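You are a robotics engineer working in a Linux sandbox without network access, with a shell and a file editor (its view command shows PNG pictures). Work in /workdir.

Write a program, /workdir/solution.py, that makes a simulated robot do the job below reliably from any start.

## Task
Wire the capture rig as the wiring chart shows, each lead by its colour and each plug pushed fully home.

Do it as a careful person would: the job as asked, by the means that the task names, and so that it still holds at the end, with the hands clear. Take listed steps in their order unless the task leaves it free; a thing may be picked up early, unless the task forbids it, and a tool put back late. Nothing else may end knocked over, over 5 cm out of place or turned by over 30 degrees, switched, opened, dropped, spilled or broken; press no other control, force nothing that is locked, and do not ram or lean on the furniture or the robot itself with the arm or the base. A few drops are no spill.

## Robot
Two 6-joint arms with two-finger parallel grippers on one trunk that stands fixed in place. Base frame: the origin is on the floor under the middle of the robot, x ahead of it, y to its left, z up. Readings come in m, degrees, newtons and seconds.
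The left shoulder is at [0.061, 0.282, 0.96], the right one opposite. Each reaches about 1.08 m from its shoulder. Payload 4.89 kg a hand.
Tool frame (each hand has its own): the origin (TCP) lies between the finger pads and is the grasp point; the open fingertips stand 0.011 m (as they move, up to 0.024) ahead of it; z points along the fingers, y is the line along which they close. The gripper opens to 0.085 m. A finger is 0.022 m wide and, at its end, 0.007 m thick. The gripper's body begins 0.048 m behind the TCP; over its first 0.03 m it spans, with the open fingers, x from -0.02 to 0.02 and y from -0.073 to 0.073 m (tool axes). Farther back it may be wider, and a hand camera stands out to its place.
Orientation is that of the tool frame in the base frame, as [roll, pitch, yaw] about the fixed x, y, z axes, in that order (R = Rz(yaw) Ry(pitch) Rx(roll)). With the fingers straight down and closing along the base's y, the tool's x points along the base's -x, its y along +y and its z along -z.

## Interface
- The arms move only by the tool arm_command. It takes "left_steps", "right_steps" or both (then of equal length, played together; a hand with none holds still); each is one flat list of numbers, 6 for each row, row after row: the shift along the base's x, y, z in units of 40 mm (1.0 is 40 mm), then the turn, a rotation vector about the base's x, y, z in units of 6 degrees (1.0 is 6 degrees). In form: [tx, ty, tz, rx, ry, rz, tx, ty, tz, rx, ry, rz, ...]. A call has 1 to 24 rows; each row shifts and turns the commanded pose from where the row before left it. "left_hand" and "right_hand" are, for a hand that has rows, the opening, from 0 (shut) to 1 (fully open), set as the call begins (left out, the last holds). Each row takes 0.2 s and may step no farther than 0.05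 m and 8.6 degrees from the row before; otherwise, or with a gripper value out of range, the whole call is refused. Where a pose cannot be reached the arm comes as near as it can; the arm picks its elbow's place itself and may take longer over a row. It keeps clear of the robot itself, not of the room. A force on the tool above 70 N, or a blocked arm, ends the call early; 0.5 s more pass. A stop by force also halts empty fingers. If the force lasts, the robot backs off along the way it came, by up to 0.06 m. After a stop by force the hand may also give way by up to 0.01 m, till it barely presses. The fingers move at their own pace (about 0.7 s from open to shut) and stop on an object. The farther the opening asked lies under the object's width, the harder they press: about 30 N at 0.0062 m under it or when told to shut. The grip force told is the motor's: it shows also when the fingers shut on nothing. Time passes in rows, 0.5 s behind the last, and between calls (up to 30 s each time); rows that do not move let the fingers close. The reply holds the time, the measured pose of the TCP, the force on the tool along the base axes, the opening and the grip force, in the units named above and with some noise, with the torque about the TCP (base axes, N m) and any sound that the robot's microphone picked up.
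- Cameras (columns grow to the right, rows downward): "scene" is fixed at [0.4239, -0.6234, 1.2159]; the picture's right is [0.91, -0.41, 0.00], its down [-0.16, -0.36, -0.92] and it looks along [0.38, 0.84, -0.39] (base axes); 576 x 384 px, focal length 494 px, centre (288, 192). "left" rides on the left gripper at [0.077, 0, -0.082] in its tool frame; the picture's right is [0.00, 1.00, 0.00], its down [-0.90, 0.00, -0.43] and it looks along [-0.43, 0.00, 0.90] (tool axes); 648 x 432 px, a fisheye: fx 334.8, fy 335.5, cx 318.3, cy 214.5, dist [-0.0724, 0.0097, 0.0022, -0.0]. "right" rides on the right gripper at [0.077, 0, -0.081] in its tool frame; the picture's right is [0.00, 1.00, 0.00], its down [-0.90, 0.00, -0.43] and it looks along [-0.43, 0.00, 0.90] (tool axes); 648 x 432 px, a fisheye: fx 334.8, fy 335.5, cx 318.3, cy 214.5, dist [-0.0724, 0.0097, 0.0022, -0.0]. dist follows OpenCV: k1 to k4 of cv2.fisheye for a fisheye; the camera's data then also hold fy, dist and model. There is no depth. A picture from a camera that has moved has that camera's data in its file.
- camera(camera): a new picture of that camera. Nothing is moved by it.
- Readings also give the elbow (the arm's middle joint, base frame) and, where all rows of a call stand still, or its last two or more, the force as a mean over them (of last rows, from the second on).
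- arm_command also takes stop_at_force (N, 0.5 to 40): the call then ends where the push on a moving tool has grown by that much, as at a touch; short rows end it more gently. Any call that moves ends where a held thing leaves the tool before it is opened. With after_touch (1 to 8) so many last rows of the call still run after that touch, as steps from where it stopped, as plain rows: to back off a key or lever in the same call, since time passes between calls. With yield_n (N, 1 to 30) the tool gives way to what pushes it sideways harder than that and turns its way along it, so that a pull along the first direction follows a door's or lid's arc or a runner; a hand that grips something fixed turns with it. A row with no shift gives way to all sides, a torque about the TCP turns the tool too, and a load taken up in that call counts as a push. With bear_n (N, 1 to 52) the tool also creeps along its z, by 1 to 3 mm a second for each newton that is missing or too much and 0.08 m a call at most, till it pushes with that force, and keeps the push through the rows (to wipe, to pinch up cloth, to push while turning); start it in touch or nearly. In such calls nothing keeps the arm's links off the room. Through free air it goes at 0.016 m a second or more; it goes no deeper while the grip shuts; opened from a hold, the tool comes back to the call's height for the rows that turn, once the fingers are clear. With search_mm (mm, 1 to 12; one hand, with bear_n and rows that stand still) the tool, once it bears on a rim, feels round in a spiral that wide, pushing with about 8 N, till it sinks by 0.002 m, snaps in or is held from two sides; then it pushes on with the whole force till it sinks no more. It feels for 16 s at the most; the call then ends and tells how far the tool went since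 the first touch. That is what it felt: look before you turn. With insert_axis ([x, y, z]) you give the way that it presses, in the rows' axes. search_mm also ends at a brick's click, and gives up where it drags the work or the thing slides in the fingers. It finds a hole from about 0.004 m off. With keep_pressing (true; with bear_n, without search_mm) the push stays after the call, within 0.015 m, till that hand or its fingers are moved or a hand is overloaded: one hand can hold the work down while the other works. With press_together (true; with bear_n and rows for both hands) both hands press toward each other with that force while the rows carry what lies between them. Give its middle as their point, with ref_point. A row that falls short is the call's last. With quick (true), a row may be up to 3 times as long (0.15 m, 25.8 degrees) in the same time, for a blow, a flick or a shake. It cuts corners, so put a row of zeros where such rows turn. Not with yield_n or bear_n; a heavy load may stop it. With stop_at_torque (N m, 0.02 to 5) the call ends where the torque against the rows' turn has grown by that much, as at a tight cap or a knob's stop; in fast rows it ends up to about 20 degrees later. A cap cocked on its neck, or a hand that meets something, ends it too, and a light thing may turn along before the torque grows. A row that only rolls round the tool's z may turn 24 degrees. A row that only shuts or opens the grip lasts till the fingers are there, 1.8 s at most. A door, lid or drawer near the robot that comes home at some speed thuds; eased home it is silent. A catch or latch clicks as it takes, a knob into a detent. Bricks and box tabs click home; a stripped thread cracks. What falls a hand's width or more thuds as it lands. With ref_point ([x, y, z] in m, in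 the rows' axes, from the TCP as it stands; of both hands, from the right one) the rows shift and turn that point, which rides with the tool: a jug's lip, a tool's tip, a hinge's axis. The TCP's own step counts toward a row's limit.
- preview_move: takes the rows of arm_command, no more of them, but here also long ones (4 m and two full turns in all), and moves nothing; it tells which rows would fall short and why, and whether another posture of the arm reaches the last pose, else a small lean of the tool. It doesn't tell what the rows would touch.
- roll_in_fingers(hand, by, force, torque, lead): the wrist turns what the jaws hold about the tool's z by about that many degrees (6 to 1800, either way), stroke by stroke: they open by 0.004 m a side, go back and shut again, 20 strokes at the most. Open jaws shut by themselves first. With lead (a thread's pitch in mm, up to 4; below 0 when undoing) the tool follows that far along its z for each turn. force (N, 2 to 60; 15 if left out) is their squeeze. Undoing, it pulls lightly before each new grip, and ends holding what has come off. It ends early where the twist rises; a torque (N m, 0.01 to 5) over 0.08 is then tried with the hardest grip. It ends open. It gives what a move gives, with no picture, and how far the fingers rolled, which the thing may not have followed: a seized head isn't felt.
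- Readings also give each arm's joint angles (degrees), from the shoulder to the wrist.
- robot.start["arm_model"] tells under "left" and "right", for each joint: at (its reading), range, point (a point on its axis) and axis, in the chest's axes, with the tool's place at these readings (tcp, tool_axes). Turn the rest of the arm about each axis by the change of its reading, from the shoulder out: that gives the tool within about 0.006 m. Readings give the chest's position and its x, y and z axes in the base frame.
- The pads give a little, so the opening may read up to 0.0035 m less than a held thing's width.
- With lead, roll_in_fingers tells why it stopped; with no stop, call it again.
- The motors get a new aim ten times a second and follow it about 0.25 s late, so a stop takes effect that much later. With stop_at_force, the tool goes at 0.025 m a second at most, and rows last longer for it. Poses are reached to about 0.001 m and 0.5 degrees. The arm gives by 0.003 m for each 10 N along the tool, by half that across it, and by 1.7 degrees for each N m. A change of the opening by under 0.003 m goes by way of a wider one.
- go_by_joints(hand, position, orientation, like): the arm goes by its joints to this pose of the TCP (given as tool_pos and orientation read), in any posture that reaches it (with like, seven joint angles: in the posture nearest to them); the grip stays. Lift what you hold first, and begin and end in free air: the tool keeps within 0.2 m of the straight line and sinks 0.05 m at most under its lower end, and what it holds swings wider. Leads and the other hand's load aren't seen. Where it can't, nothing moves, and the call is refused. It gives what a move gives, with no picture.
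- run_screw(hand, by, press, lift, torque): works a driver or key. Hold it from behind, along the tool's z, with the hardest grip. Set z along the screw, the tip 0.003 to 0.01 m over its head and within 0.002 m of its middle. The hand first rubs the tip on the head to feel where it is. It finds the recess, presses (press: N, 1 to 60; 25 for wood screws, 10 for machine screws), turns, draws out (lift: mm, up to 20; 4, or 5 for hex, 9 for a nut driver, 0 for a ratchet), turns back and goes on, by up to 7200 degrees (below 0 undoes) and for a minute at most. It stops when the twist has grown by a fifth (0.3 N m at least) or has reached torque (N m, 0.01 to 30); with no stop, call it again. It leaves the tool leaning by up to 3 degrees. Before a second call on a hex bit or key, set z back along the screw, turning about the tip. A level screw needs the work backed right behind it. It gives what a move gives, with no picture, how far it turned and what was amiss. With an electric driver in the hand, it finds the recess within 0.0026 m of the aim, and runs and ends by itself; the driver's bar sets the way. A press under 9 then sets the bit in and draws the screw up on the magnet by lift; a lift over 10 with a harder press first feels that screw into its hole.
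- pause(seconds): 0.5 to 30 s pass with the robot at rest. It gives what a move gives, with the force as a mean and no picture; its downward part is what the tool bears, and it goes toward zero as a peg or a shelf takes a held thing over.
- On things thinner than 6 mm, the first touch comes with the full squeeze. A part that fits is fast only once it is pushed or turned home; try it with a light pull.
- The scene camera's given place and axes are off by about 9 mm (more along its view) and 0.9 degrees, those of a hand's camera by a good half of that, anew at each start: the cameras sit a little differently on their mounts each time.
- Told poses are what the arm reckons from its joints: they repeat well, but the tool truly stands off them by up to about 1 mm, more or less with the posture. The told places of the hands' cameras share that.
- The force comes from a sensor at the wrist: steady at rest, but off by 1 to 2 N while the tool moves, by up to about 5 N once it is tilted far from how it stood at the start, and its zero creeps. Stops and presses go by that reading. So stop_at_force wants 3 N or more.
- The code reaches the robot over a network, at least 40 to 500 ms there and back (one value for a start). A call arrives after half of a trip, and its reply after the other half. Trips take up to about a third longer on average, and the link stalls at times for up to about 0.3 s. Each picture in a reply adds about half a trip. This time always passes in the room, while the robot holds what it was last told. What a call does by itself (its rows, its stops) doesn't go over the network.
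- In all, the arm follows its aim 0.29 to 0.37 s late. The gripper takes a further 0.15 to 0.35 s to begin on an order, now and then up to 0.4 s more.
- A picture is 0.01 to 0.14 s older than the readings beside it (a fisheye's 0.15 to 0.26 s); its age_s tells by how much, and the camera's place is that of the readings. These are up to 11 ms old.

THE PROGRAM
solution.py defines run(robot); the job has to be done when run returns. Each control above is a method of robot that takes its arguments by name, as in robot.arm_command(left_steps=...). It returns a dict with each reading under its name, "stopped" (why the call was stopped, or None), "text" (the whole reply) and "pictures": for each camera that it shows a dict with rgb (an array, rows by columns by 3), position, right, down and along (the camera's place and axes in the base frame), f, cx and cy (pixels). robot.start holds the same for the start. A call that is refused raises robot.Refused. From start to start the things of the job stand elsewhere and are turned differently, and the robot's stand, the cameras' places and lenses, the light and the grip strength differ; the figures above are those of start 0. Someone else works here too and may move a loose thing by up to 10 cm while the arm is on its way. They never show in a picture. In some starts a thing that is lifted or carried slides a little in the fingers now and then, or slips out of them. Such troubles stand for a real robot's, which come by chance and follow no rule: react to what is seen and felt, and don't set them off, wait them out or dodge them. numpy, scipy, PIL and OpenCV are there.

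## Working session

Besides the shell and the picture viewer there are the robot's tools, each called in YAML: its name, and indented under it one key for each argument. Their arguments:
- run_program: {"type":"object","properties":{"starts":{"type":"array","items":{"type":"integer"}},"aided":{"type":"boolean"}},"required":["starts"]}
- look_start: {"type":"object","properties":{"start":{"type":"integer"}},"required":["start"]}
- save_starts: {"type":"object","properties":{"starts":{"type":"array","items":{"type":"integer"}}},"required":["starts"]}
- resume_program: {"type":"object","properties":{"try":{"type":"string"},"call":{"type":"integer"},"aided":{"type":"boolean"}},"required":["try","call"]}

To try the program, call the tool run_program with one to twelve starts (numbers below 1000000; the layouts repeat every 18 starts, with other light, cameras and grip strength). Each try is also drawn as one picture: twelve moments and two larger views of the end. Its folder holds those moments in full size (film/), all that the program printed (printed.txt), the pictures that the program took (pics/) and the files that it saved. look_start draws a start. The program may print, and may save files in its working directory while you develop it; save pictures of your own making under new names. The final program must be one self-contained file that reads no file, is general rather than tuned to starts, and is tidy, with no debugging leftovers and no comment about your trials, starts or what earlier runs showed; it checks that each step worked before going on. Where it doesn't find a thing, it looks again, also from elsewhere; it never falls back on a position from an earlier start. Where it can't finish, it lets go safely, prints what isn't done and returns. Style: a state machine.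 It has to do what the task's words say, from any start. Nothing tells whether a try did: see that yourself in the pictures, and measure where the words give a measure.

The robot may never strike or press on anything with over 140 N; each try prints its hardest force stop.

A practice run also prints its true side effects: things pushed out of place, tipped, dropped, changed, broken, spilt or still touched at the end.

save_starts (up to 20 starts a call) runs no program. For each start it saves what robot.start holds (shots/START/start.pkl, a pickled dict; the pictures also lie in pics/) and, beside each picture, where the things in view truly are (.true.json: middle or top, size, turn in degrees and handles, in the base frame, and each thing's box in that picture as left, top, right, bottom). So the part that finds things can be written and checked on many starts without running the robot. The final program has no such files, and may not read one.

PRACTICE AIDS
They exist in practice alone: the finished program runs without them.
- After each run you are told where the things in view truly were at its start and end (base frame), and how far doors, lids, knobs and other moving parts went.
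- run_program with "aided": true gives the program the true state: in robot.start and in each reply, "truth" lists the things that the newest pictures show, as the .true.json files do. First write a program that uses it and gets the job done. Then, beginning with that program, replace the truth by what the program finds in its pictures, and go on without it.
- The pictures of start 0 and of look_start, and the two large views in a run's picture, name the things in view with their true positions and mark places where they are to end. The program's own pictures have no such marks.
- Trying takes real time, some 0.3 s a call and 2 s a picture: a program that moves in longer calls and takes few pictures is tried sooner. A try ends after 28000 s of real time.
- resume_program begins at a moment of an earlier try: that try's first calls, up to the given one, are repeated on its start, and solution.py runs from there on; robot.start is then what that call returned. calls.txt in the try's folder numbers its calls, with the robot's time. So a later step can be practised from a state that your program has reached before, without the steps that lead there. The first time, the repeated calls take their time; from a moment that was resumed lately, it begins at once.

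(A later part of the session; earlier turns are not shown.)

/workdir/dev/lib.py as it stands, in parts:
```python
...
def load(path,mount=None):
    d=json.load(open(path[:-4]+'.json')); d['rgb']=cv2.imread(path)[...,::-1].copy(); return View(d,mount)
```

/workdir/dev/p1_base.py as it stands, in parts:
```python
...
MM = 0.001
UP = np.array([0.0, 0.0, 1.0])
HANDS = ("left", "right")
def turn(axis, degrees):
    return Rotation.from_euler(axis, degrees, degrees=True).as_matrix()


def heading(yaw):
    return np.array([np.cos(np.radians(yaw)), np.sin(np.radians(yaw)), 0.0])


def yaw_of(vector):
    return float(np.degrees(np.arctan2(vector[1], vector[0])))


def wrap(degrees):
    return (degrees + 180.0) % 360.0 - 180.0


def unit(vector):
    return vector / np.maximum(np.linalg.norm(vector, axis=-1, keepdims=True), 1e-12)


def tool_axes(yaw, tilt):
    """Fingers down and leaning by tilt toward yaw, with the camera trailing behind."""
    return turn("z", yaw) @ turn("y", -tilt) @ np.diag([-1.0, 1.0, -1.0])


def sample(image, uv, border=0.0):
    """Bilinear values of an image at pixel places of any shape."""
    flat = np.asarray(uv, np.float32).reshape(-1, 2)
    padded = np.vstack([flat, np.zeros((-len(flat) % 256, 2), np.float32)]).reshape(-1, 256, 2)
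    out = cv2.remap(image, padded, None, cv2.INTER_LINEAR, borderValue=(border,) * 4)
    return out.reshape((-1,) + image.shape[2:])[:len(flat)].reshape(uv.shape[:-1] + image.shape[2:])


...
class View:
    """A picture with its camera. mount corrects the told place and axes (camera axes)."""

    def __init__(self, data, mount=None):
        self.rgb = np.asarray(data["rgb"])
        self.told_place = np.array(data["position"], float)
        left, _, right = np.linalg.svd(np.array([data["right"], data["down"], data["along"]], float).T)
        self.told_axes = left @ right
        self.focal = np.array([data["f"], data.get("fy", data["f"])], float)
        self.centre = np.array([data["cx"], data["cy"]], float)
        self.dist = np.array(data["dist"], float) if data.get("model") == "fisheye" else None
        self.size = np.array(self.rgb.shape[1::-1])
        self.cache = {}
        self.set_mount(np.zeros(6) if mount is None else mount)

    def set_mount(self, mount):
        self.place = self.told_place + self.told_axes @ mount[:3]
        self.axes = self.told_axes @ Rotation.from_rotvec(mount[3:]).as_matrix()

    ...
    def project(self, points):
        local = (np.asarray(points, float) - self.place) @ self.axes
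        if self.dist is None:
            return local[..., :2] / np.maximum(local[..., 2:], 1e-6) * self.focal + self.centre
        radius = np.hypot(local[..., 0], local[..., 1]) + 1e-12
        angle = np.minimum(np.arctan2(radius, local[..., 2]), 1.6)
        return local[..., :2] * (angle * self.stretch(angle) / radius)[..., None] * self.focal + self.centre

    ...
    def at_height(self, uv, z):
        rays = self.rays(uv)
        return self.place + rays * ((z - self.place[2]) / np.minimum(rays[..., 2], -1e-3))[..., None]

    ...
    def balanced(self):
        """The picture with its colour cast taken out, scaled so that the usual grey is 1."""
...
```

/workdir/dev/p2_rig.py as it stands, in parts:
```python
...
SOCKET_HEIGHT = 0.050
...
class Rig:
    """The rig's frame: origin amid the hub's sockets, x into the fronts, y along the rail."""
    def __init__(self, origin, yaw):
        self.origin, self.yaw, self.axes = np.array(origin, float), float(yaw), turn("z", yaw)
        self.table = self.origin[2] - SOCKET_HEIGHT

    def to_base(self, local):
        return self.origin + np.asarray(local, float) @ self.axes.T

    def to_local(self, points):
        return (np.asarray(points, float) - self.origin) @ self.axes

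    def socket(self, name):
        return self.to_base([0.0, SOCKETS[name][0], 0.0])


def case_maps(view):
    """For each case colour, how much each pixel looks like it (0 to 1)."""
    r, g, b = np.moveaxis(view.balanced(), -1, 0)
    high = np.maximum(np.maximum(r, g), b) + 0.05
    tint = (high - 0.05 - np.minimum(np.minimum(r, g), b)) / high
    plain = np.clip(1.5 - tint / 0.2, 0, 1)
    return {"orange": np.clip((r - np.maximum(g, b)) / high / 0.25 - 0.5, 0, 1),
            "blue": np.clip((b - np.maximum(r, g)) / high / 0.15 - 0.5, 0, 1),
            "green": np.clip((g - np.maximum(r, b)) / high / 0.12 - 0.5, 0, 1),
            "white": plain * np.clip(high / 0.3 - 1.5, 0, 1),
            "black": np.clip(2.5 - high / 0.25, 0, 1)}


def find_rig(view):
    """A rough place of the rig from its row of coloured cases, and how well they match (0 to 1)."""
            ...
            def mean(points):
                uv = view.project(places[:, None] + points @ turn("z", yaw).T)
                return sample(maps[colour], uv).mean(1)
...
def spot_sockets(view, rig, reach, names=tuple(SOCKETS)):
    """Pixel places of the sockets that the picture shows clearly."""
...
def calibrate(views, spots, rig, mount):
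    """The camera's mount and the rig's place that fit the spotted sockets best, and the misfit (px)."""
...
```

View /workdir/v/c.png

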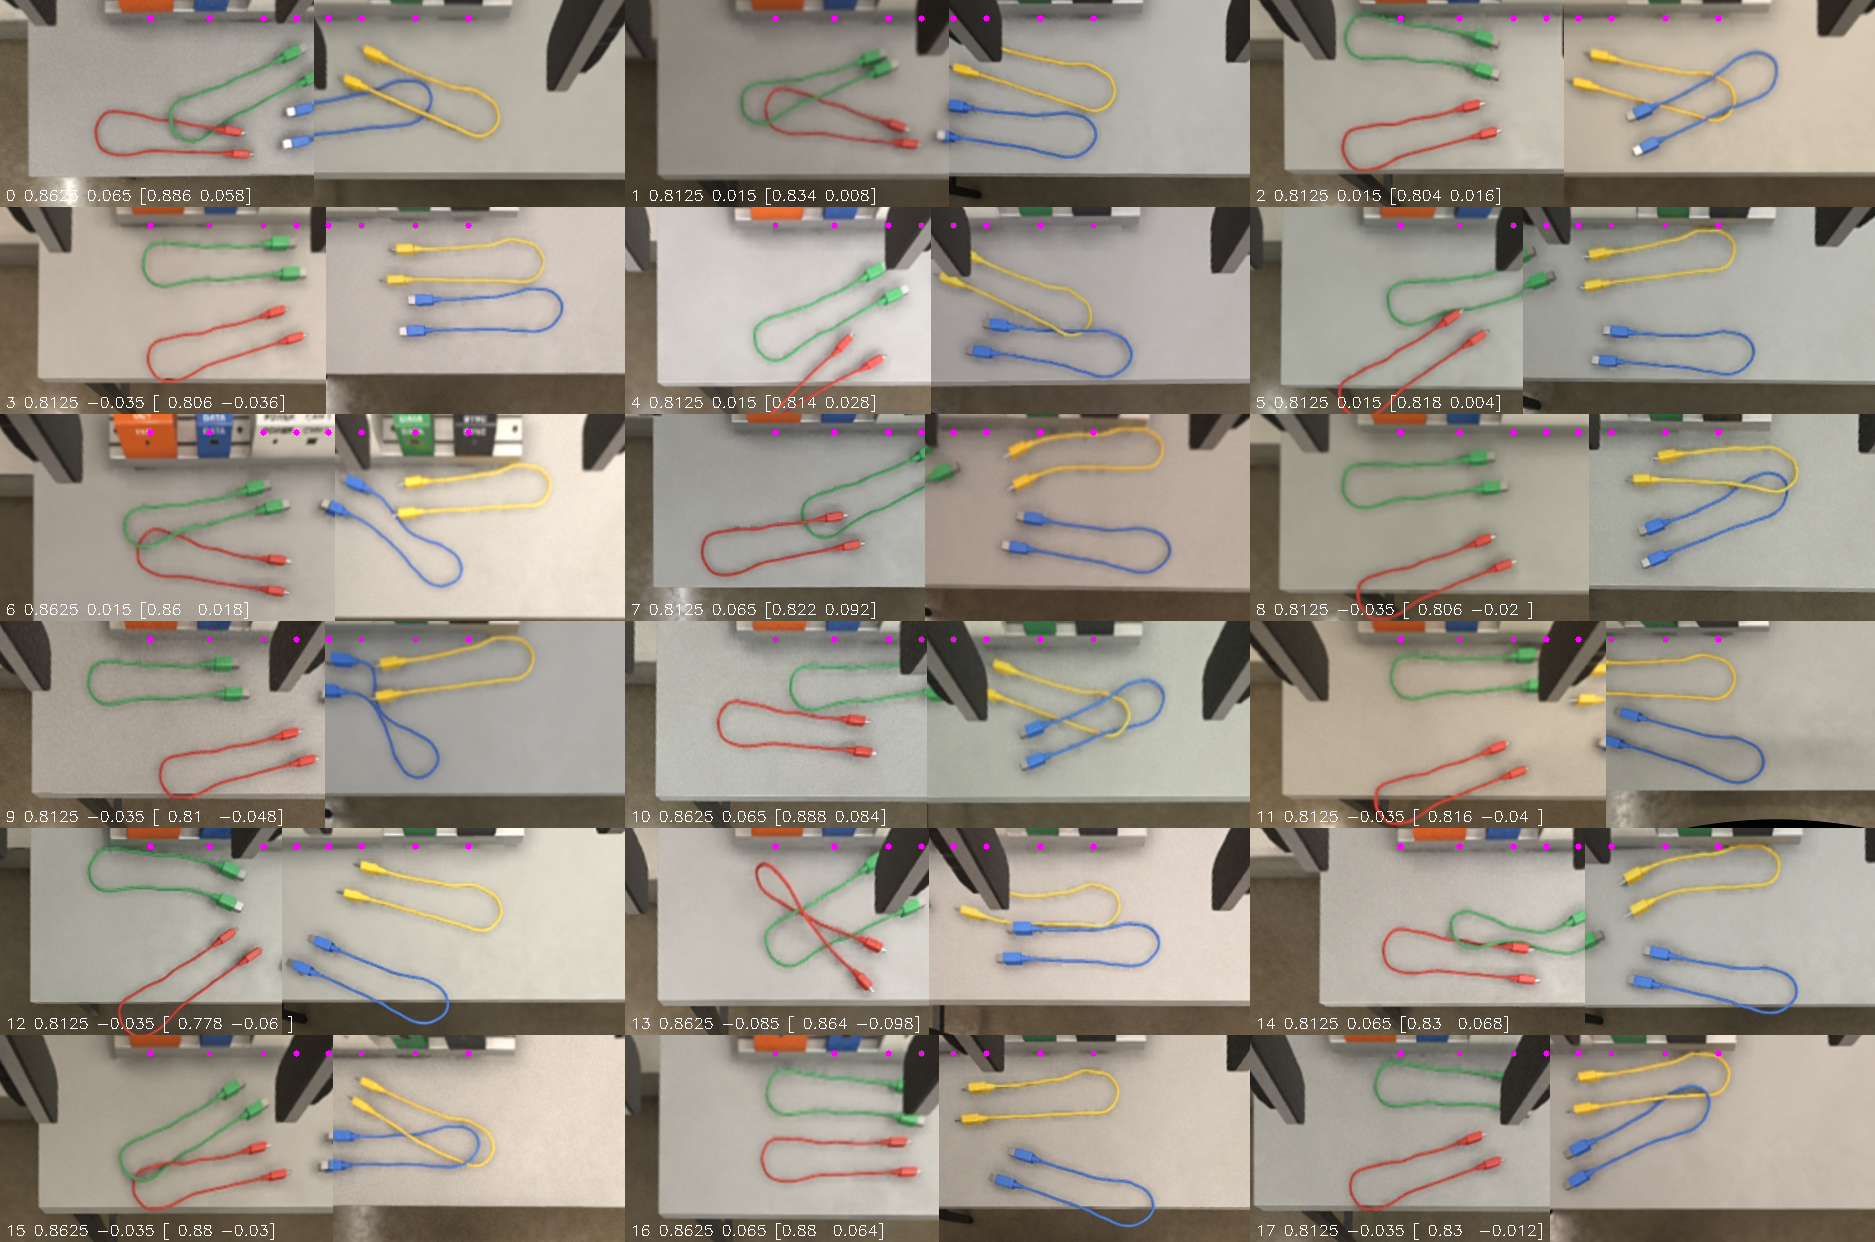

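```bash
cd /workdir; python3 - <<'E'
import pickle,numpy as np
from scipy.spatial.transform import Rotation as R
from scipy.optimize import least_squares
s=pickle.load(open('shots/0/start.pkl','rb')); m=s['arm_model']['left']; print(m)
E
python3 - <<'E'
import pickle,numpy as np
for k in range(18):
    s=pickle.load(open(f'/workdir/shots/{k}/start.pkl','rb')); print(k,s['chest position'],s['left_tool_pos'],s['right_tool_pos'],s['left_orientation'])
E
```

```text
{'at': [-0.57, 16.45, 0.0, 87.46, 103.9, 90.01, -0.6], 'range': [[-170.0, 170.0], [-95.0, 112.0], [0.0, 0.0], [2.0, 164.0], [-66.0, 273.0], [-170.0, 170.0], [-175.0, 175.0]], 'point': [[0.06, 0.42, 0.0], [0.0614, 0.282, 0.0], [0.0614, 0.282, 0.0], [0.1804, 0.4142, 0.4076], [0.5609, 0.418, 0.3133], [0.5622, 0.291, 0.3133], [0.6621, 0.292, 0.2133]], 'axis': [[0.0, 0.0, -1.0], [-0.0099, 1.0, 0.0], [0.0, 0.0, 0.0], [-0.0099, 1.0, 0.0], [0.0099, -1.0, 0.0], [1.0, 0.0099, -0.0002], [0.0002, -0.0002, 1.0]], 'slides': [False, False, False, False, False, False, False], 'tcp': [0.6621, 0.292, 0.0713], 'tool_axes': [[-1.0, 0.0005, 0.0002], [0.0005, 1.0, 0.0002], [-0.0002, 0.0002, -1.0]]}
0 [0.0002, 0.0001, 0.9601] [0.6621, 0.2919, 1.0311] [0.5359, -0.1647, 1.0278] [-180.0, 0.0, -180.0]
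1 [-0.0002, 0.0, 0.96] [0.4887, 0.2744, 1.1251] [0.5595, -0.2783, 1.0206] [-180.0, 0.0, -180.0]
2 [0.0001, -0.0, 0.9599] [0.5214, 0.206, 1.0637] [0.5306, -0.1805, 1.0808] [-179.9, 0.0, 179.9]
3 [-0.0001, -0.0, 0.96] [0.5254, 0.1953, 1.0771] [0.6111, -0.3064, 1.1053] [180.0, 0.0, 180.0]
4 [0.0, -0.0001, 0.9599] [0.5302, 0.2938, 1.0845] [0.5058, -0.2401, 1.0968] [-180.0, 0.0, 180.0]
5 [0.0001, -0.0001, 0.96] [0.5678, 0.3206, 1.0324] [0.5368, -0.1623, 1.1181] [-180.0, 0.0, -180.0]
6 [-0.0001, -0.0, 0.9602] [0.529, 0.1851, 1.115] [0.5997, -0.2267, 1.0559] [180.0, 0.1, -180.0]
7 [0.0001, 0.0, 0.96] [0.6212, 0.3066, 1.0591] [0.5443, -0.1339, 1.0621] [-179.5, -0.1, 179.9]
8 [0.0001, 0.0001, 0.96] [0.5423, 0.1425, 1.0823] [0.5305, -0.295, 1.0975] [180.0, 0.0, 180.0]
9 [0.0002, -0.0001, 0.9597] [0.5199, 0.2098, 1.0525] [0.5594, -0.3195, 1.0922] [180.0, 0.0, -179.9]
10 [-0.0001, 0.0001, 0.9599] [0.5555, 0.3503, 1.0949] [0.5292, -0.1844, 1.0774] [180.0, 0.0, 180.0]
11 [-0.0001, -0.0, 0.96] [0.5355, 0.1664, 1.0477] [0.6923, -0.3755, 1.0705] [180.0, 0.1, -180.0]
12 [0.0, -0.0, 0.9602] [0.5906, 0.2786, 1.0509] [0.5616, -0.2504, 1.1097] [180.0, 0.0, -180.0]
13 [0.0001, -0.0001, 0.96] [0.5221, 0.2041, 1.0916] [0.5636, -0.345, 1.0254] [180.0, 0.0, 180.0]
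14 [0.0001, 0.0001, 0.9599] [0.547, 0.2724, 1.0896] [0.5703, -0.2142, 1.0508] [-180.0, 0.0, -180.0]
15 [-0.0001, -0.0, 0.9599] [0.5138, 0.2235, 1.0811] [0.6862, -0.3583, 1.0661] [-179.9, 0.0, 180.0]
16 [-0.0001, 0.0001, 0.96] [0.5413, 0.342, 1.1262] [0.6316, -0.2152, 1.0406] [-180.0, 0.0, 180.0]
17 [0.0, 0.0002, 0.9599] [0.5109, 0.2308, 1.0364] [0.6028, -0.2602, 1.0735] [-180.0, 0.1, 179.9]
```

```bash
cd /workdir; rm dev/p5_arm.py.bak 2>/dev/null; mv dev/p5_arm.py dev/old_arm.py; python3 - <<'E'
import re
s=open('dev/p1_base.py').read()
s=s.replace('''def tool_axes(yaw, tilt):
    """Fingers down and leaning by tilt toward yaw, with the camera trailing behind."""
    return turn("z", yaw) @ turn("y", -tilt) @ np.diag([-1.0, 1.0, -1.0])
''','''def frame_axes(yaw, rise, roll):
    """Axes whose x points toward yaw and rises by rise, rolled about that x."""
    return Rotation.from_euler("ZYX", [yaw, -rise, roll], degrees=True).as_matrix()


def frame_angles(axes):
    return Rotation.from_matrix(axes).as_euler("ZYX", degrees=True) * [1, -1, 1]
''')
s=s.replace('''    """A picture with its camera. mount corrects the told place and axes (camera axes)."""

    def __init__(self, data, mount=None):
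        self.rgb = np.asarray(data["rgb"])
        self.told_place = np.array(data["position"], float)
        left, _, right = np.linalg.svd(np.array([data["right"], data["down"], data["along"]], float).T)
        self.told_axes = left @ right
''','''    """A picture with its camera, placed in frame. mount corrects the told place and axes."""

    def __init__(self, data, mount, frame):
        self.rgb = np.asarray(data["rgb"])
        self.told_place = frame.to_local(data["position"])
        left, _, right = np.linalg.svd(np.array([data["right"], data["down"], data["along"]], float).T)
        self.told_axes = frame.axes.T @ left @ right
''').replace("self.set_mount(np.zeros(6) if mount is None else mount)","self.set_mount(mount)")
open('dev/p1_base.py','w').write(s)
s=open('dev/p2_rig.py').read()
s=s.replace('''        self.table = self.origin[2] - SOCKET_HEIGHT
''','').replace('''def case_maps(view):''','''NO_SHIFT = Rig([0.0, 0.0, 0.0], 0.0)


def case_maps(view):''')
open('dev/p2_rig.py','w').write(s)
E
cat > dev/p5_arm.py <<'E'


# ---------------------------------------------------------------------------------------------
# The arms. A pose is [x, y, z, yaw, tilt, roll]: fingers down, leaning by tilt toward yaw and by
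# roll to the left of it, with the camera trailing behind.
# ---------------------------------------------------------------------------------------------

FULL_OPENING = 0.085
FLIP = np.diag([-1.0, 1.0, -1.0])
CAMERA_IN_TOOL = np.array([0.077, 0.0, -0.082])
GAZE_IN_TOOL = unit(np.array([-0.43, 0.0, 0.90]))
TOOL_LENGTH, WRIST_LINK, WRIST_OFFSET, LINKS_REACH = 0.242, 0.100, 0.127, 0.800
STILL = np.zeros(6)


def tool_axes(pose):
    return frame_axes(*pose[3:]) @ FLIP


def shifted(pose, shift):
    return pose + np.r_[shift, 0.0, 0.0, 0.0]


def gaze_pose(target, yaw, tilt, distance):
    """The pose that puts target in the middle of the hand's picture."""
    pose = np.r_[target, yaw, tilt, 0.0]
    return shifted(pose, -tool_axes(pose) @ (GAZE_IN_TOOL * distance + CAMERA_IN_TOOL))


class Arm:
    """One arm with its gripper and camera. Once it is calibrated, it works in the rig's frame."""

    def __init__(self, robot, name, readings):
        self.robot, self.name, self.readings = robot, name, readings
        self.side = 1.0 if name == "left" else -1.0
        joints = readings["arm_model"][name]["point"]
        self.shoulder = np.array(readings["chest position"]) + joints[0]
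        self.mount, self.frame, self.yaw, self.heard = np.zeros(6), NO_SHIFT, 0.0, ""

    def reading(self, key):
        return self.readings[f"{self.name}_{key}"]

    @property
    def pose(self):
        axes = Rotation.from_euler("xyz", self.reading("orientation"), degrees=True).as_matrix()
        yaw, tilt, roll = frame_angles(self.frame.axes.T @ axes @ FLIP)
        return np.r_[self.frame.to_local(self.reading("tool_pos")), self.yaw + wrap(yaw - self.yaw), tilt, roll]

    @property
    def gap(self):
        return float(self.reading("finger_gap"))

    @property
    def force(self):
        return np.array(self.readings.get(f"{self.name}_mean force", self.reading("ft_force"))) @ self.frame.axes

    def within_turn(self, yaw):
        """The same heading as a yaw that the wrist reaches, or None."""
        yaw = wrap(yaw + 20 * self.side) - 20 * self.side
        return yaw if abs(yaw + 20 * self.side) < 162 else None

    def reaches(self, pose):
        along = tool_axes(pose)[:, 2]
        wrist = pose[:3] - TOOL_LENGTH * along - self.frame.to_local(self.shoulder)
        outward = unit(wrist * [1, 1, 0])
        link = WRIST_LINK * unit(outward - (outward @ along) * along)
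        level = np.sqrt(max(wrist[0] ** 2 + wrist[1] ** 2 - WRIST_OFFSET ** 2, 0.0)) - link @ outward
        return np.hypot(level, wrist[2] - link[2]) < LINKS_REACH

    def leaning(self, place, yaw, tilt=0.0):
        """A pose at place that leans outward no more than it takes to reach it."""
        away = np.radians(yaw_of(place - self.frame.to_local(self.shoulder)) - yaw)
        for lean in range(0, 41, 2):
            pose = np.r_[place, yaw, tilt + lean * np.cos(away), lean * np.sin(away)]
            if self.reaches(pose):
                break
        return pose

    def note(self, reply):
        for hand in HANDS:
            self.readings.pop(f"{hand}_mean force", None)
        self.readings.update(reply)
        self.heard += str(reply.get("heard") or "")
        return reply

    def play(self, rows, gap=None, **options):
        """Runs up to 24 rows. Returns why they were stopped, or None."""
        if gap is not None:
            options[f"{self.name}_hand"] = float(np.clip(gap / FULL_OPENING, 0, 1))
        options[f"{self.name}_steps"] = [float(value) for row in rows for value in row]
        return self.note(self.robot.arm_command(**options))["stopped"]

    def go(self, *poses, step=0.035, turn_step=7.5, rest=0, **options):
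        """Moves through poses. Returns why it was stopped, or None."""
        path = [self.pose]
        for pose in poses:
            start, change = path[-1], pose - path[-1]
            count = int(max(np.linalg.norm(change[:3]) / step, np.linalg.norm(change[3:]) / turn_step)) + 1
            path += [start + change * (k + 1) / count for k in range(count)]
        path += [path[-1]] * rest
        for first in range(0, len(path) - 1, 24):
            part, rows = path[first:first + 25], []
            for before, after in zip(part, part[1:]):
                twist = Rotation.from_matrix(tool_axes(after) @ tool_axes(before).T).as_rotvec(degrees=True)
                rows.append(np.r_[self.frame.axes @ (after[:3] - before[:3]) / 0.04, self.frame.axes @ twist / 6])
            self.yaw = (part[0][3] + part[-1][3]) / 2
            stopped = self.play(np.round(rows, 7), **options)
            self.yaw = self.pose[3]
            if stopped:
                return stopped
        return None

    def settle(self, pose, tolerance=0.4 * MM):
        """Works off what is left between the pose reached and the pose wanted."""
        for _ in range(4):
            if np.linalg.norm(self.pose[:3] - pose[:3]) < tolerance:
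                break
            self.go(pose, step=0.004, rest=1)

    def set_gap(self, gap):
        self.play([STILL] * 4, gap)

    def feel(self):
        """The mean force on the tool at rest."""
        self.note(self.robot.pause(seconds=0.5))
        return self.force

    def look(self):
        return View(self.robot.camera(camera=self.name)["pictures"][self.name], self.mount, self.frame)

    def park(self):
        self.go(np.r_[self.frame.to_local([0.55, 0.44 * self.side, 1.02]), 0.0, 0.0, 0.0])
E
cat > dev/expbase.py <<'E'

import pickle
LOG=open('log.txt','w')
def log(*a): print(*a,file=LOG,flush=True)
np.set_printoptions(precision=4,suppress=True,linewidth=200)
REC=[]; TRUTH=[None]
def look(arm,tag):
    rep=arm.robot.camera(camera=arm.name); v=View(rep['pictures'][arm.name],arm.mount,arm.frame); TRUTH[0]=rep.get('truth')
    REC.append(dict(tag=tag,hand=arm.name,mount=arm.mount.copy(),truth=TRUTH[0],pose=arm.pose,gap=arm.gap,frame=(arm.frame.origin,arm.frame.yaw)))
    pickle.dump(REC,open('rec.pkl','wb')); return v
def survey(arm):
    s=arm.side
    arm.go(gaze_pose([0.85,0.08*s,0.79],0,30,0.33),rest=2)
    vs=[look(arm,'survey')]; rig,sc=find_rig(vs[0]); sp=[spot_sockets(vs[0],rig,0.02)]
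    arm.mount,rig,e=calibrate(vs,sp,rig,arm.mount)
    for y,yaw,tilt in ((0.05,-35,25),(0.05,0,5),(0.08,25,25),(0.19,0,30)):
        arm.go(gaze_pose(rig.to_base([-0.01,y*s,0]),yaw*s,tilt,0.22),rest=2)
        vs.append(look(arm,'survey')); sp.append(spot_sockets(vs[-1],rig,0.02)); arm.mount,rig,e=calibrate(vs,sp,rig,arm.mount)
    sp=[spot_sockets(v,rig,0.003) for v in vs]; arm.mount,arm.frame,e=calibrate(vs,sp,rig,arm.mount)
    log(arm.name,arm.frame.origin,arm.frame.yaw,arm.mount,e); arm.park()
def tint(v,col):
    r,g,b=np.moveaxis(v.balanced(),-1,0); h=np.maximum(np.maximum(r,g),b)+0.05
    return {'red':r-np.maximum(g,b)-np.abs(g-b),'blue':b-np.maximum(r,g),'green':g-np.maximum(r,b),'yellow':np.minimum(r,g)-b}[col]/h
def true_plugs(arm,v,col):
    out=[]
    for t in TRUTH[0]:
        if t['name']==col+' plug':
            c=arm.frame.to_local(t['centre'])
            if c[0]>-0.02 and c[2]>-0.006: continue
            a=heading(t['yaw']+90); m=tint(v,col); k=np.array([0.018,0.021,0.024])[:,None]
            if sample(m,v.project(c+a*k)).mean()>sample(m,v.project(c-a*k)).mean(): a=-a
            out.append((c,round(yaw_of(a)),t['tilt'],t['foot_top_z']))
    return out
def scan(arm,y,tag):
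    for x,dy,tilt in ((-0.21,0.12,-4),(-0.29,0.0,10),(-0.14,-0.12,-14)):
        arm.go(arm.leaning(np.array([x,y+dy*arm.side,0.18]),0,tilt),rest=2,gap=0.03); v=look(arm,tag)
    return v
E
cat > dev/exp3.py <<'E'
FRONT={'red':0.015,'blue':0.0135,'green':0.0135,'yellow':0.013}
TIP={'red':0.025,'blue':0.0265,'green':0.0265,'yellow':0.027}
def apex(arm,v,col):
    ps=true_plugs(arm,v,col); m=tint(v,col)>0.3
    vv,uu=np.nonzero(m); P=v.at_height(np.c_[uu,vv].astype(float),-0.048)
    P=P[(P[:,0]<-0.008)&(P[:,0]>-0.4)&(np.abs(P[:,1])<0.58)]
    c=(ps[0][0]+ps[1][0])/2; P=P[np.linalg.norm(P-c,axis=1)<0.26]; d=np.linalg.norm(P-c,axis=1); A=P[d>d.max()-0.006].mean(0)
    log('apex',col,A,d.max()); return A,yaw_of(c-A)
def hang_lay(arm,col,y,lane):
    v=scan(arm,y,'scan '+col); A,u=apex(arm,v,col)
    yaw=wrap(u+90*arm.side)
    p=np.r_[A[:2],0.13,yaw,0,0]; arm.go(shifted(p,-tool_axes(p)@CAMERA_IN_TOOL*[1,1,0]),rest=2,gap=0.022); v=look(arm,'overapex '+col)
    m=tint(v,col)>0.3; vv,uu=np.nonzero(m); P=v.at_height(np.c_[uu,vv].astype(float),-0.048); d=P-A; k=(np.abs(d@heading(u+90))<0.006)&(np.abs(d@heading(u))<0.025); 
    if k.any(): A=P[k].mean(0)
    arm.go(np.r_[A[:2],0.03,yaw,0,0],rest=2); look(arm,'apex '+col)
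    arm.go(np.r_[A[:2],-0.015,yaw,0,0],step=0.015)
    arm.go(np.r_[A[:2],-0.029,yaw,0,0],step=0.002,stop_at_force=4); log('down',arm.pose); arm.go(shifted(arm.pose,UP*0.0012),gap=0,rest=5); log('gap',arm.gap,arm.force); look(arm,'apexgrip '+col)
    A=arm.pose[:3]; c=A+heading(u)*0.2
    up=[arm.leaning(np.r_[np.clip(c[0]+(A[0]-c[0])*np.cos(t),-1,-0.09),c[1]+(A[1]-c[1])*np.cos(t),-0.026+0.24*np.sin(t)],yaw) for t in np.radians([20,40,60])]
    top=up[-1][:3].copy(); top[2]=0.255
    arm.go(*up,arm.leaning(top,yaw),step=0.02,rest=2); look(arm,'hang '+col)
    yaw=90*arm.side
    arm.go(arm.leaning(np.array([-0.09,lane,0.255]),yaw),step=0.015,turn_step=5,rest=4); look(arm,'hang2 '+col); log('hang',arm.pose,[(arm.frame.to_local(t['centre']),t['tilt']) for t in TRUTH[0] if t['name']==col+' plug'])
    arc=[arm.leaning(np.array([-0.055-0.245*np.sin(t)*(1-0.05*np.sin(2*t)),lane,-0.02+0.245*np.cos(t)*(1-0.05*np.sin(2*t))]),yaw) for t in np.radians([5,20,35,50,65,78,90])]
    arm.go(*arc,step=0.012)
    arm.set_gap(0.025); arm.go(shifted(arm.pose,UP*0.12),step=0.025)
    arm.go(arm.leaning(np.array([-0.2,lane,0.2]),0,-4),rest=2); v=look(arm,'laid '+col); log('laid',col,true_plugs(arm,v,col))
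def plug_in(arm,col,y,which,name,off=0,pull=False):
    v=scan(arm,y,'scan '+col); ps=sorted(true_plugs(arm,v,col),key=lambda p:p[0][1]*arm.side); log('plugs',col,ps)
    if not ps: return
    c,yaw=ps[which][:2]; a=heading(yaw); R=tool_axes([0,0,0,yaw,10,0]); g=np.r_[c+a*(FRONT[col]-0.017)-R[:,2]*0.0198,yaw,10,0]; g[2]=max(g[2],-0.0235)
    p=np.r_[c+UP*0.11,yaw,-10,0]; arm.go(shifted(p,-tool_axes(p)@CAMERA_IN_TOOL*[1,1,0]),rest=2,gap=0.03); look(arm,'above '+col)
    arm.go(shifted(g,UP*0.045),rest=2); look(arm,'pre '+col)
    s=arm.go(g,step=0.005,stop_at_force=5,rest=2); log('down',s,(arm.pose-g)[:3]*1e3); look(arm,'near '+col)
    arm.set_gap(0); p=arm.pose; tip=(c+a*TIP[col]-p[:3])@tool_axes(p); tip[1]=0
    log('grip',col,'gap',arm.gap,arm.force,tip); look(arm,'grip '+col)
    R=tool_axes([0,0,0,0,10,0]); S=NO_SHIFT.socket(name); at=lambda d,o=0: np.r_[S+[d,o*0.7,o*0.7]-R@tip,0,10,0]
    arm.go(np.r_[min(p[0],-0.08),p[1],0.055,p[3:]],shifted(at(-0.045),UP*0.04),at(-0.03),step=0.015,turn_step=5,rest=2); look(arm,'held '+col+' '+name)
    t=[arm.frame.to_local(t['centre']) for t in TRUTH[0] if t['name']==col+' plug']; log('truth in hand',t,arm.pose[:3]+tool_axes(arm.pose)@tip-[TIP[col],0,0])
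    arm.go(at(-0.004,off),step=0.007); arm.settle(at(-0.004,off)); f0=arm.feel(); log('pre',name,(arm.pose-at(-0.004,off))[:3]*1e3,f0); arm.heard=''
    L=TIP[col]-FRONT[col]; t0=arm.readings['clock']
    if off:
        s=arm.go(at(0.003,off),step=0.002,stop_at_force=4); log('touch',s,(arm.pose-at(0))[:3]*1e3)
        s=arm.play([STILL]*3,bear_n=20,search_mm=4,insert_axis=[float(x) for x in arm.frame.axes[:,0]]); log(arm.readings['text'][:900])
    else:
        s=arm.go(at(L+0.008),step=0.002,stop_at_force=20); log(arm.readings['text'][:700])
    log('in',s,(arm.pose-at(0))[:3]*1e3,arm.feel()-f0,arm.heard,'t',arm.readings['clock']-t0); look(arm,'in '+col+' '+name)
    log([(arm.frame.to_local(t['centre']),t['yaw'],t['tilt']) for t in TRUTH[0] if t['name']==col+' plug'])
    if pull:
        x0=arm.pose[0]
        for k in range(14):
            arm.heard=''; arm.play([np.r_[-0.001/0.04,0,0,0,0,0],STILL,STILL,STILL]); log('  pull',k,round((arm.pose[0]-x0)*1e3,1),np.round(arm.force-f0,1),arm.heard)
        s=arm.go(shifted(arm.pose,[0.02,0,0]),step=0.002,stop_at_force=20); log('again',s,(arm.pose-at(0))[:3]*1e3,arm.feel()-f0,arm.heard)
    f=arm.force-f0; arm.play([np.r_[np.clip(f*[0.00012,0.00015,0.0003],-0.004,0.004)/0.04,0,0,0],STILL,STILL]); log('relax',arm.force-f0)
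    arm.set_gap(0.028); arm.go(shifted(arm.pose,[-0.01,0,0.09]),step=0.015)
def run(robot):
    rd=dict(robot.start); arms={h:Arm(robot,h,rd) for h in HANDS}; L,R=arms['left'],arms['right']
    R.park()
    for h in HANDS: survey(arms[h])
    hang_lay(R,'blue',-0.15,-0.47); hang_lay(R,'yellow',-0.15,-0.29); R.park()
    hang_lay(L,'green',0.17,-0.085); hang_lay(L,'red',0.2,0.29); L.park()
    hang_lay(R,'blue',-0.4,0.085)
    plug_in(R,'green',-0.1,0,'CAM 2 DATA',pull=True); plug_in(R,'green',-0.1,0,'hub CAM 2',off=0.003)
    plug_in(R,'yellow',-0.25,-1,'hub LIGHT',off=0.003,pull=True); plug_in(R,'yellow',-0.25,0,'STROBE SYNC'); R.park()
    plug_in(L,'blue',0.1,-1,'CAM 1 DATA'); plug_in(L,'blue',0.1,0,'hub CAM 1',off=-0.003)
    plug_in(L,'red',0.25,0,'hub POWER',off=-0.003,pull=True); plug_in(L,'red',0.25,0,'BATTERY OUT'); scan(L,0.13,'end'); L.park()
E
python3 - <<'E'
s=open('/workdir/dev/exp3.py').read()
s=s.replace("key=lambda p:p[0][1]*arm.side)","key=lambda p:p[0][1])")
open('/workdir/dev/exp3.py','w').write(s)
E
cat dev/p1_base.py dev/p2_rig.py dev/p5_arm.py dev/expbase.py dev/exp3.py > solution.py; python3 -c "import ast;ast.parse(open('solution.py').read())"; python3 -c "
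import pickle;print(pickle.load(open('shots/0/start.pkl','rb')).keys())"
```

```text
dict_keys(['stopped', 'text', 'clock', 'left_tool_pos', 'left_orientation', 'left_ft_force', 'left_ft_torque', 'left_finger_gap', 'left_grasp_force', 'left_joint angles', 'left_elbow', 'right_tool_pos', 'right_orientation', 'right_ft_force', 'right_ft_torque', 'right_finger_gap', 'right_grasp_force', 'right_joint angles', 'right_elbow', 'chest position', 'chest axes', 'pictures', 'arm_model'])
```

run_program:
  starts: [2]
  aided: true

```text
start 2: the program ran to its end; ended at 745 s after 423 calls; force stops 0; side effects: none; picture: runs/007_start2/film.png
truly, at the start (base frame, m): red lead middle [0.613, 0.282, 0.743]; red plug middle [0.622, 0.142, 0.746], turned -167.0 degrees; red plug middle [0.665, 0.168, 0.746], turned -167.0 degrees; blue lead middle [0.691, -0.238, 0.745]; blue plug middle [0.607, -0.125, 0.747], turned 26.0 degrees; blue plug middle [0.66, -0.114, 0.747], turned 24.0 degrees; green lead middle [0.772, 0.277, 0.743]; green plug middle [0.72, 0.147, 0.747], turned 162.0 degrees; green plug middle [0.771, 0.148, 0.747], turned 162.0 degrees; yellow lead middle [0.695, -0.164, 0.743]; yellow plug middle [0.703, -0.022, 0.746], turned -13.0 degrees; yellow plug middle [0.746, -0.048, 0.746], turned -11.0 degrees
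truly, at the end (base frame, m): red lead middle [0.675, 0.187, 0.766]; red plug middle [0.798, 0.093, 0.79], turned -90.0 degrees; red plug middle [0.798, 0.275, 0.79], turned -90.0 degrees; blue lead middle [0.666, 0.101, 0.756]; blue plug middle [0.788, 0.182, 0.755], turned -86.0 degrees; blue plug middle [0.799, 0.041, 0.79], turned -90.0 degrees; green lead middle [0.773, 0.276, 0.743]; green plug middle [0.721, 0.147, 0.747], turned 157.0 degrees; green plug middle [0.771, 0.148, 0.747], turned 162.0 degrees; yellow lead middle [0.674, -0.152, 0.766]; yellow plug middle [0.8, -0.063, 0.79], turned -90.0 degrees; yellow plug middle [0.8, -0.235, 0.79], turned -90.0 degrees; roller post middle [0.683, -0.595, 0.764], turned -90.0 degrees; roller post middle [0.689, -0.65, 0.764], turned -90.0 degrees; roller post middle [0.683, -0.705, 0.764], turned -90.0 degrees; stage platter middle [0.823, -0.68, 0.759], turned -80.0 degrees
```

run_program:
  starts: [3]
  aided: true

```text
start 3: the program ran to its end; ended at 759 s after 428 calls; force stops 0; side effects: none; picture: runs/008_start3/film.png
truly, at the start (base frame, m): red lead middle [0.613, 0.15, 0.743]; red plug middle [0.63, 0.011, 0.746], turned -164.0 degrees; red plug middle [0.672, 0.04, 0.746], turned -164.0 degrees; blue lead middle [0.665, -0.337, 0.743]; blue plug middle [0.634, -0.198, 0.747], turned 3.0 degrees; blue plug middle [0.683, -0.211, 0.747], turned 3.0 degrees; green lead middle [0.752, 0.158, 0.743]; green plug middle [0.732, 0.017, 0.747], turned -179.0 degrees; green plug middle [0.78, 0.034, 0.747], turned -179.0 degrees; yellow lead middle [0.743, -0.306, 0.743]; yellow plug middle [0.715, -0.166, 0.746], turned 2.0 degrees; yellow plug middle [0.764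, -0.18, 0.746], turned 2.0 degrees
truly, at the end (base frame, m): red lead middle [0.677, 0.133, 0.764]; red plug middle [0.797, 0.043, 0.791], turned -90.0 degrees; red plug middle [0.797, 0.225, 0.791], turned -90.0 degrees; blue lead middle [0.578, 0.025, 0.741]; blue plug middle [0.701, -0.019, 0.747], turned -124.0 degrees; blue plug middle [0.695, -0.036, 0.747], turned -109.0 degrees; green lead middle [0.672, -0.125, 0.765]; green plug middle [0.8, -0.2, 0.79], turned -90.0 degrees; green plug middle [0.799, -0.061, 0.79], turned -89.0 degrees; yellow lead middle [0.674, -0.201, 0.766]; yellow plug middle [0.8, -0.113, 0.79], turned -90.0 degrees; yellow plug middle [0.8, -0.285, 0.79], turned -90.0 degrees; roller post middle [0.683, -0.645, 0.764], turned -90.0 degrees; roller post middle [0.689, -0.7, 0.764], turned -90.0 degrees; roller post middle [0.683, -0.755, 0.764], turned -90.0 degrees
```

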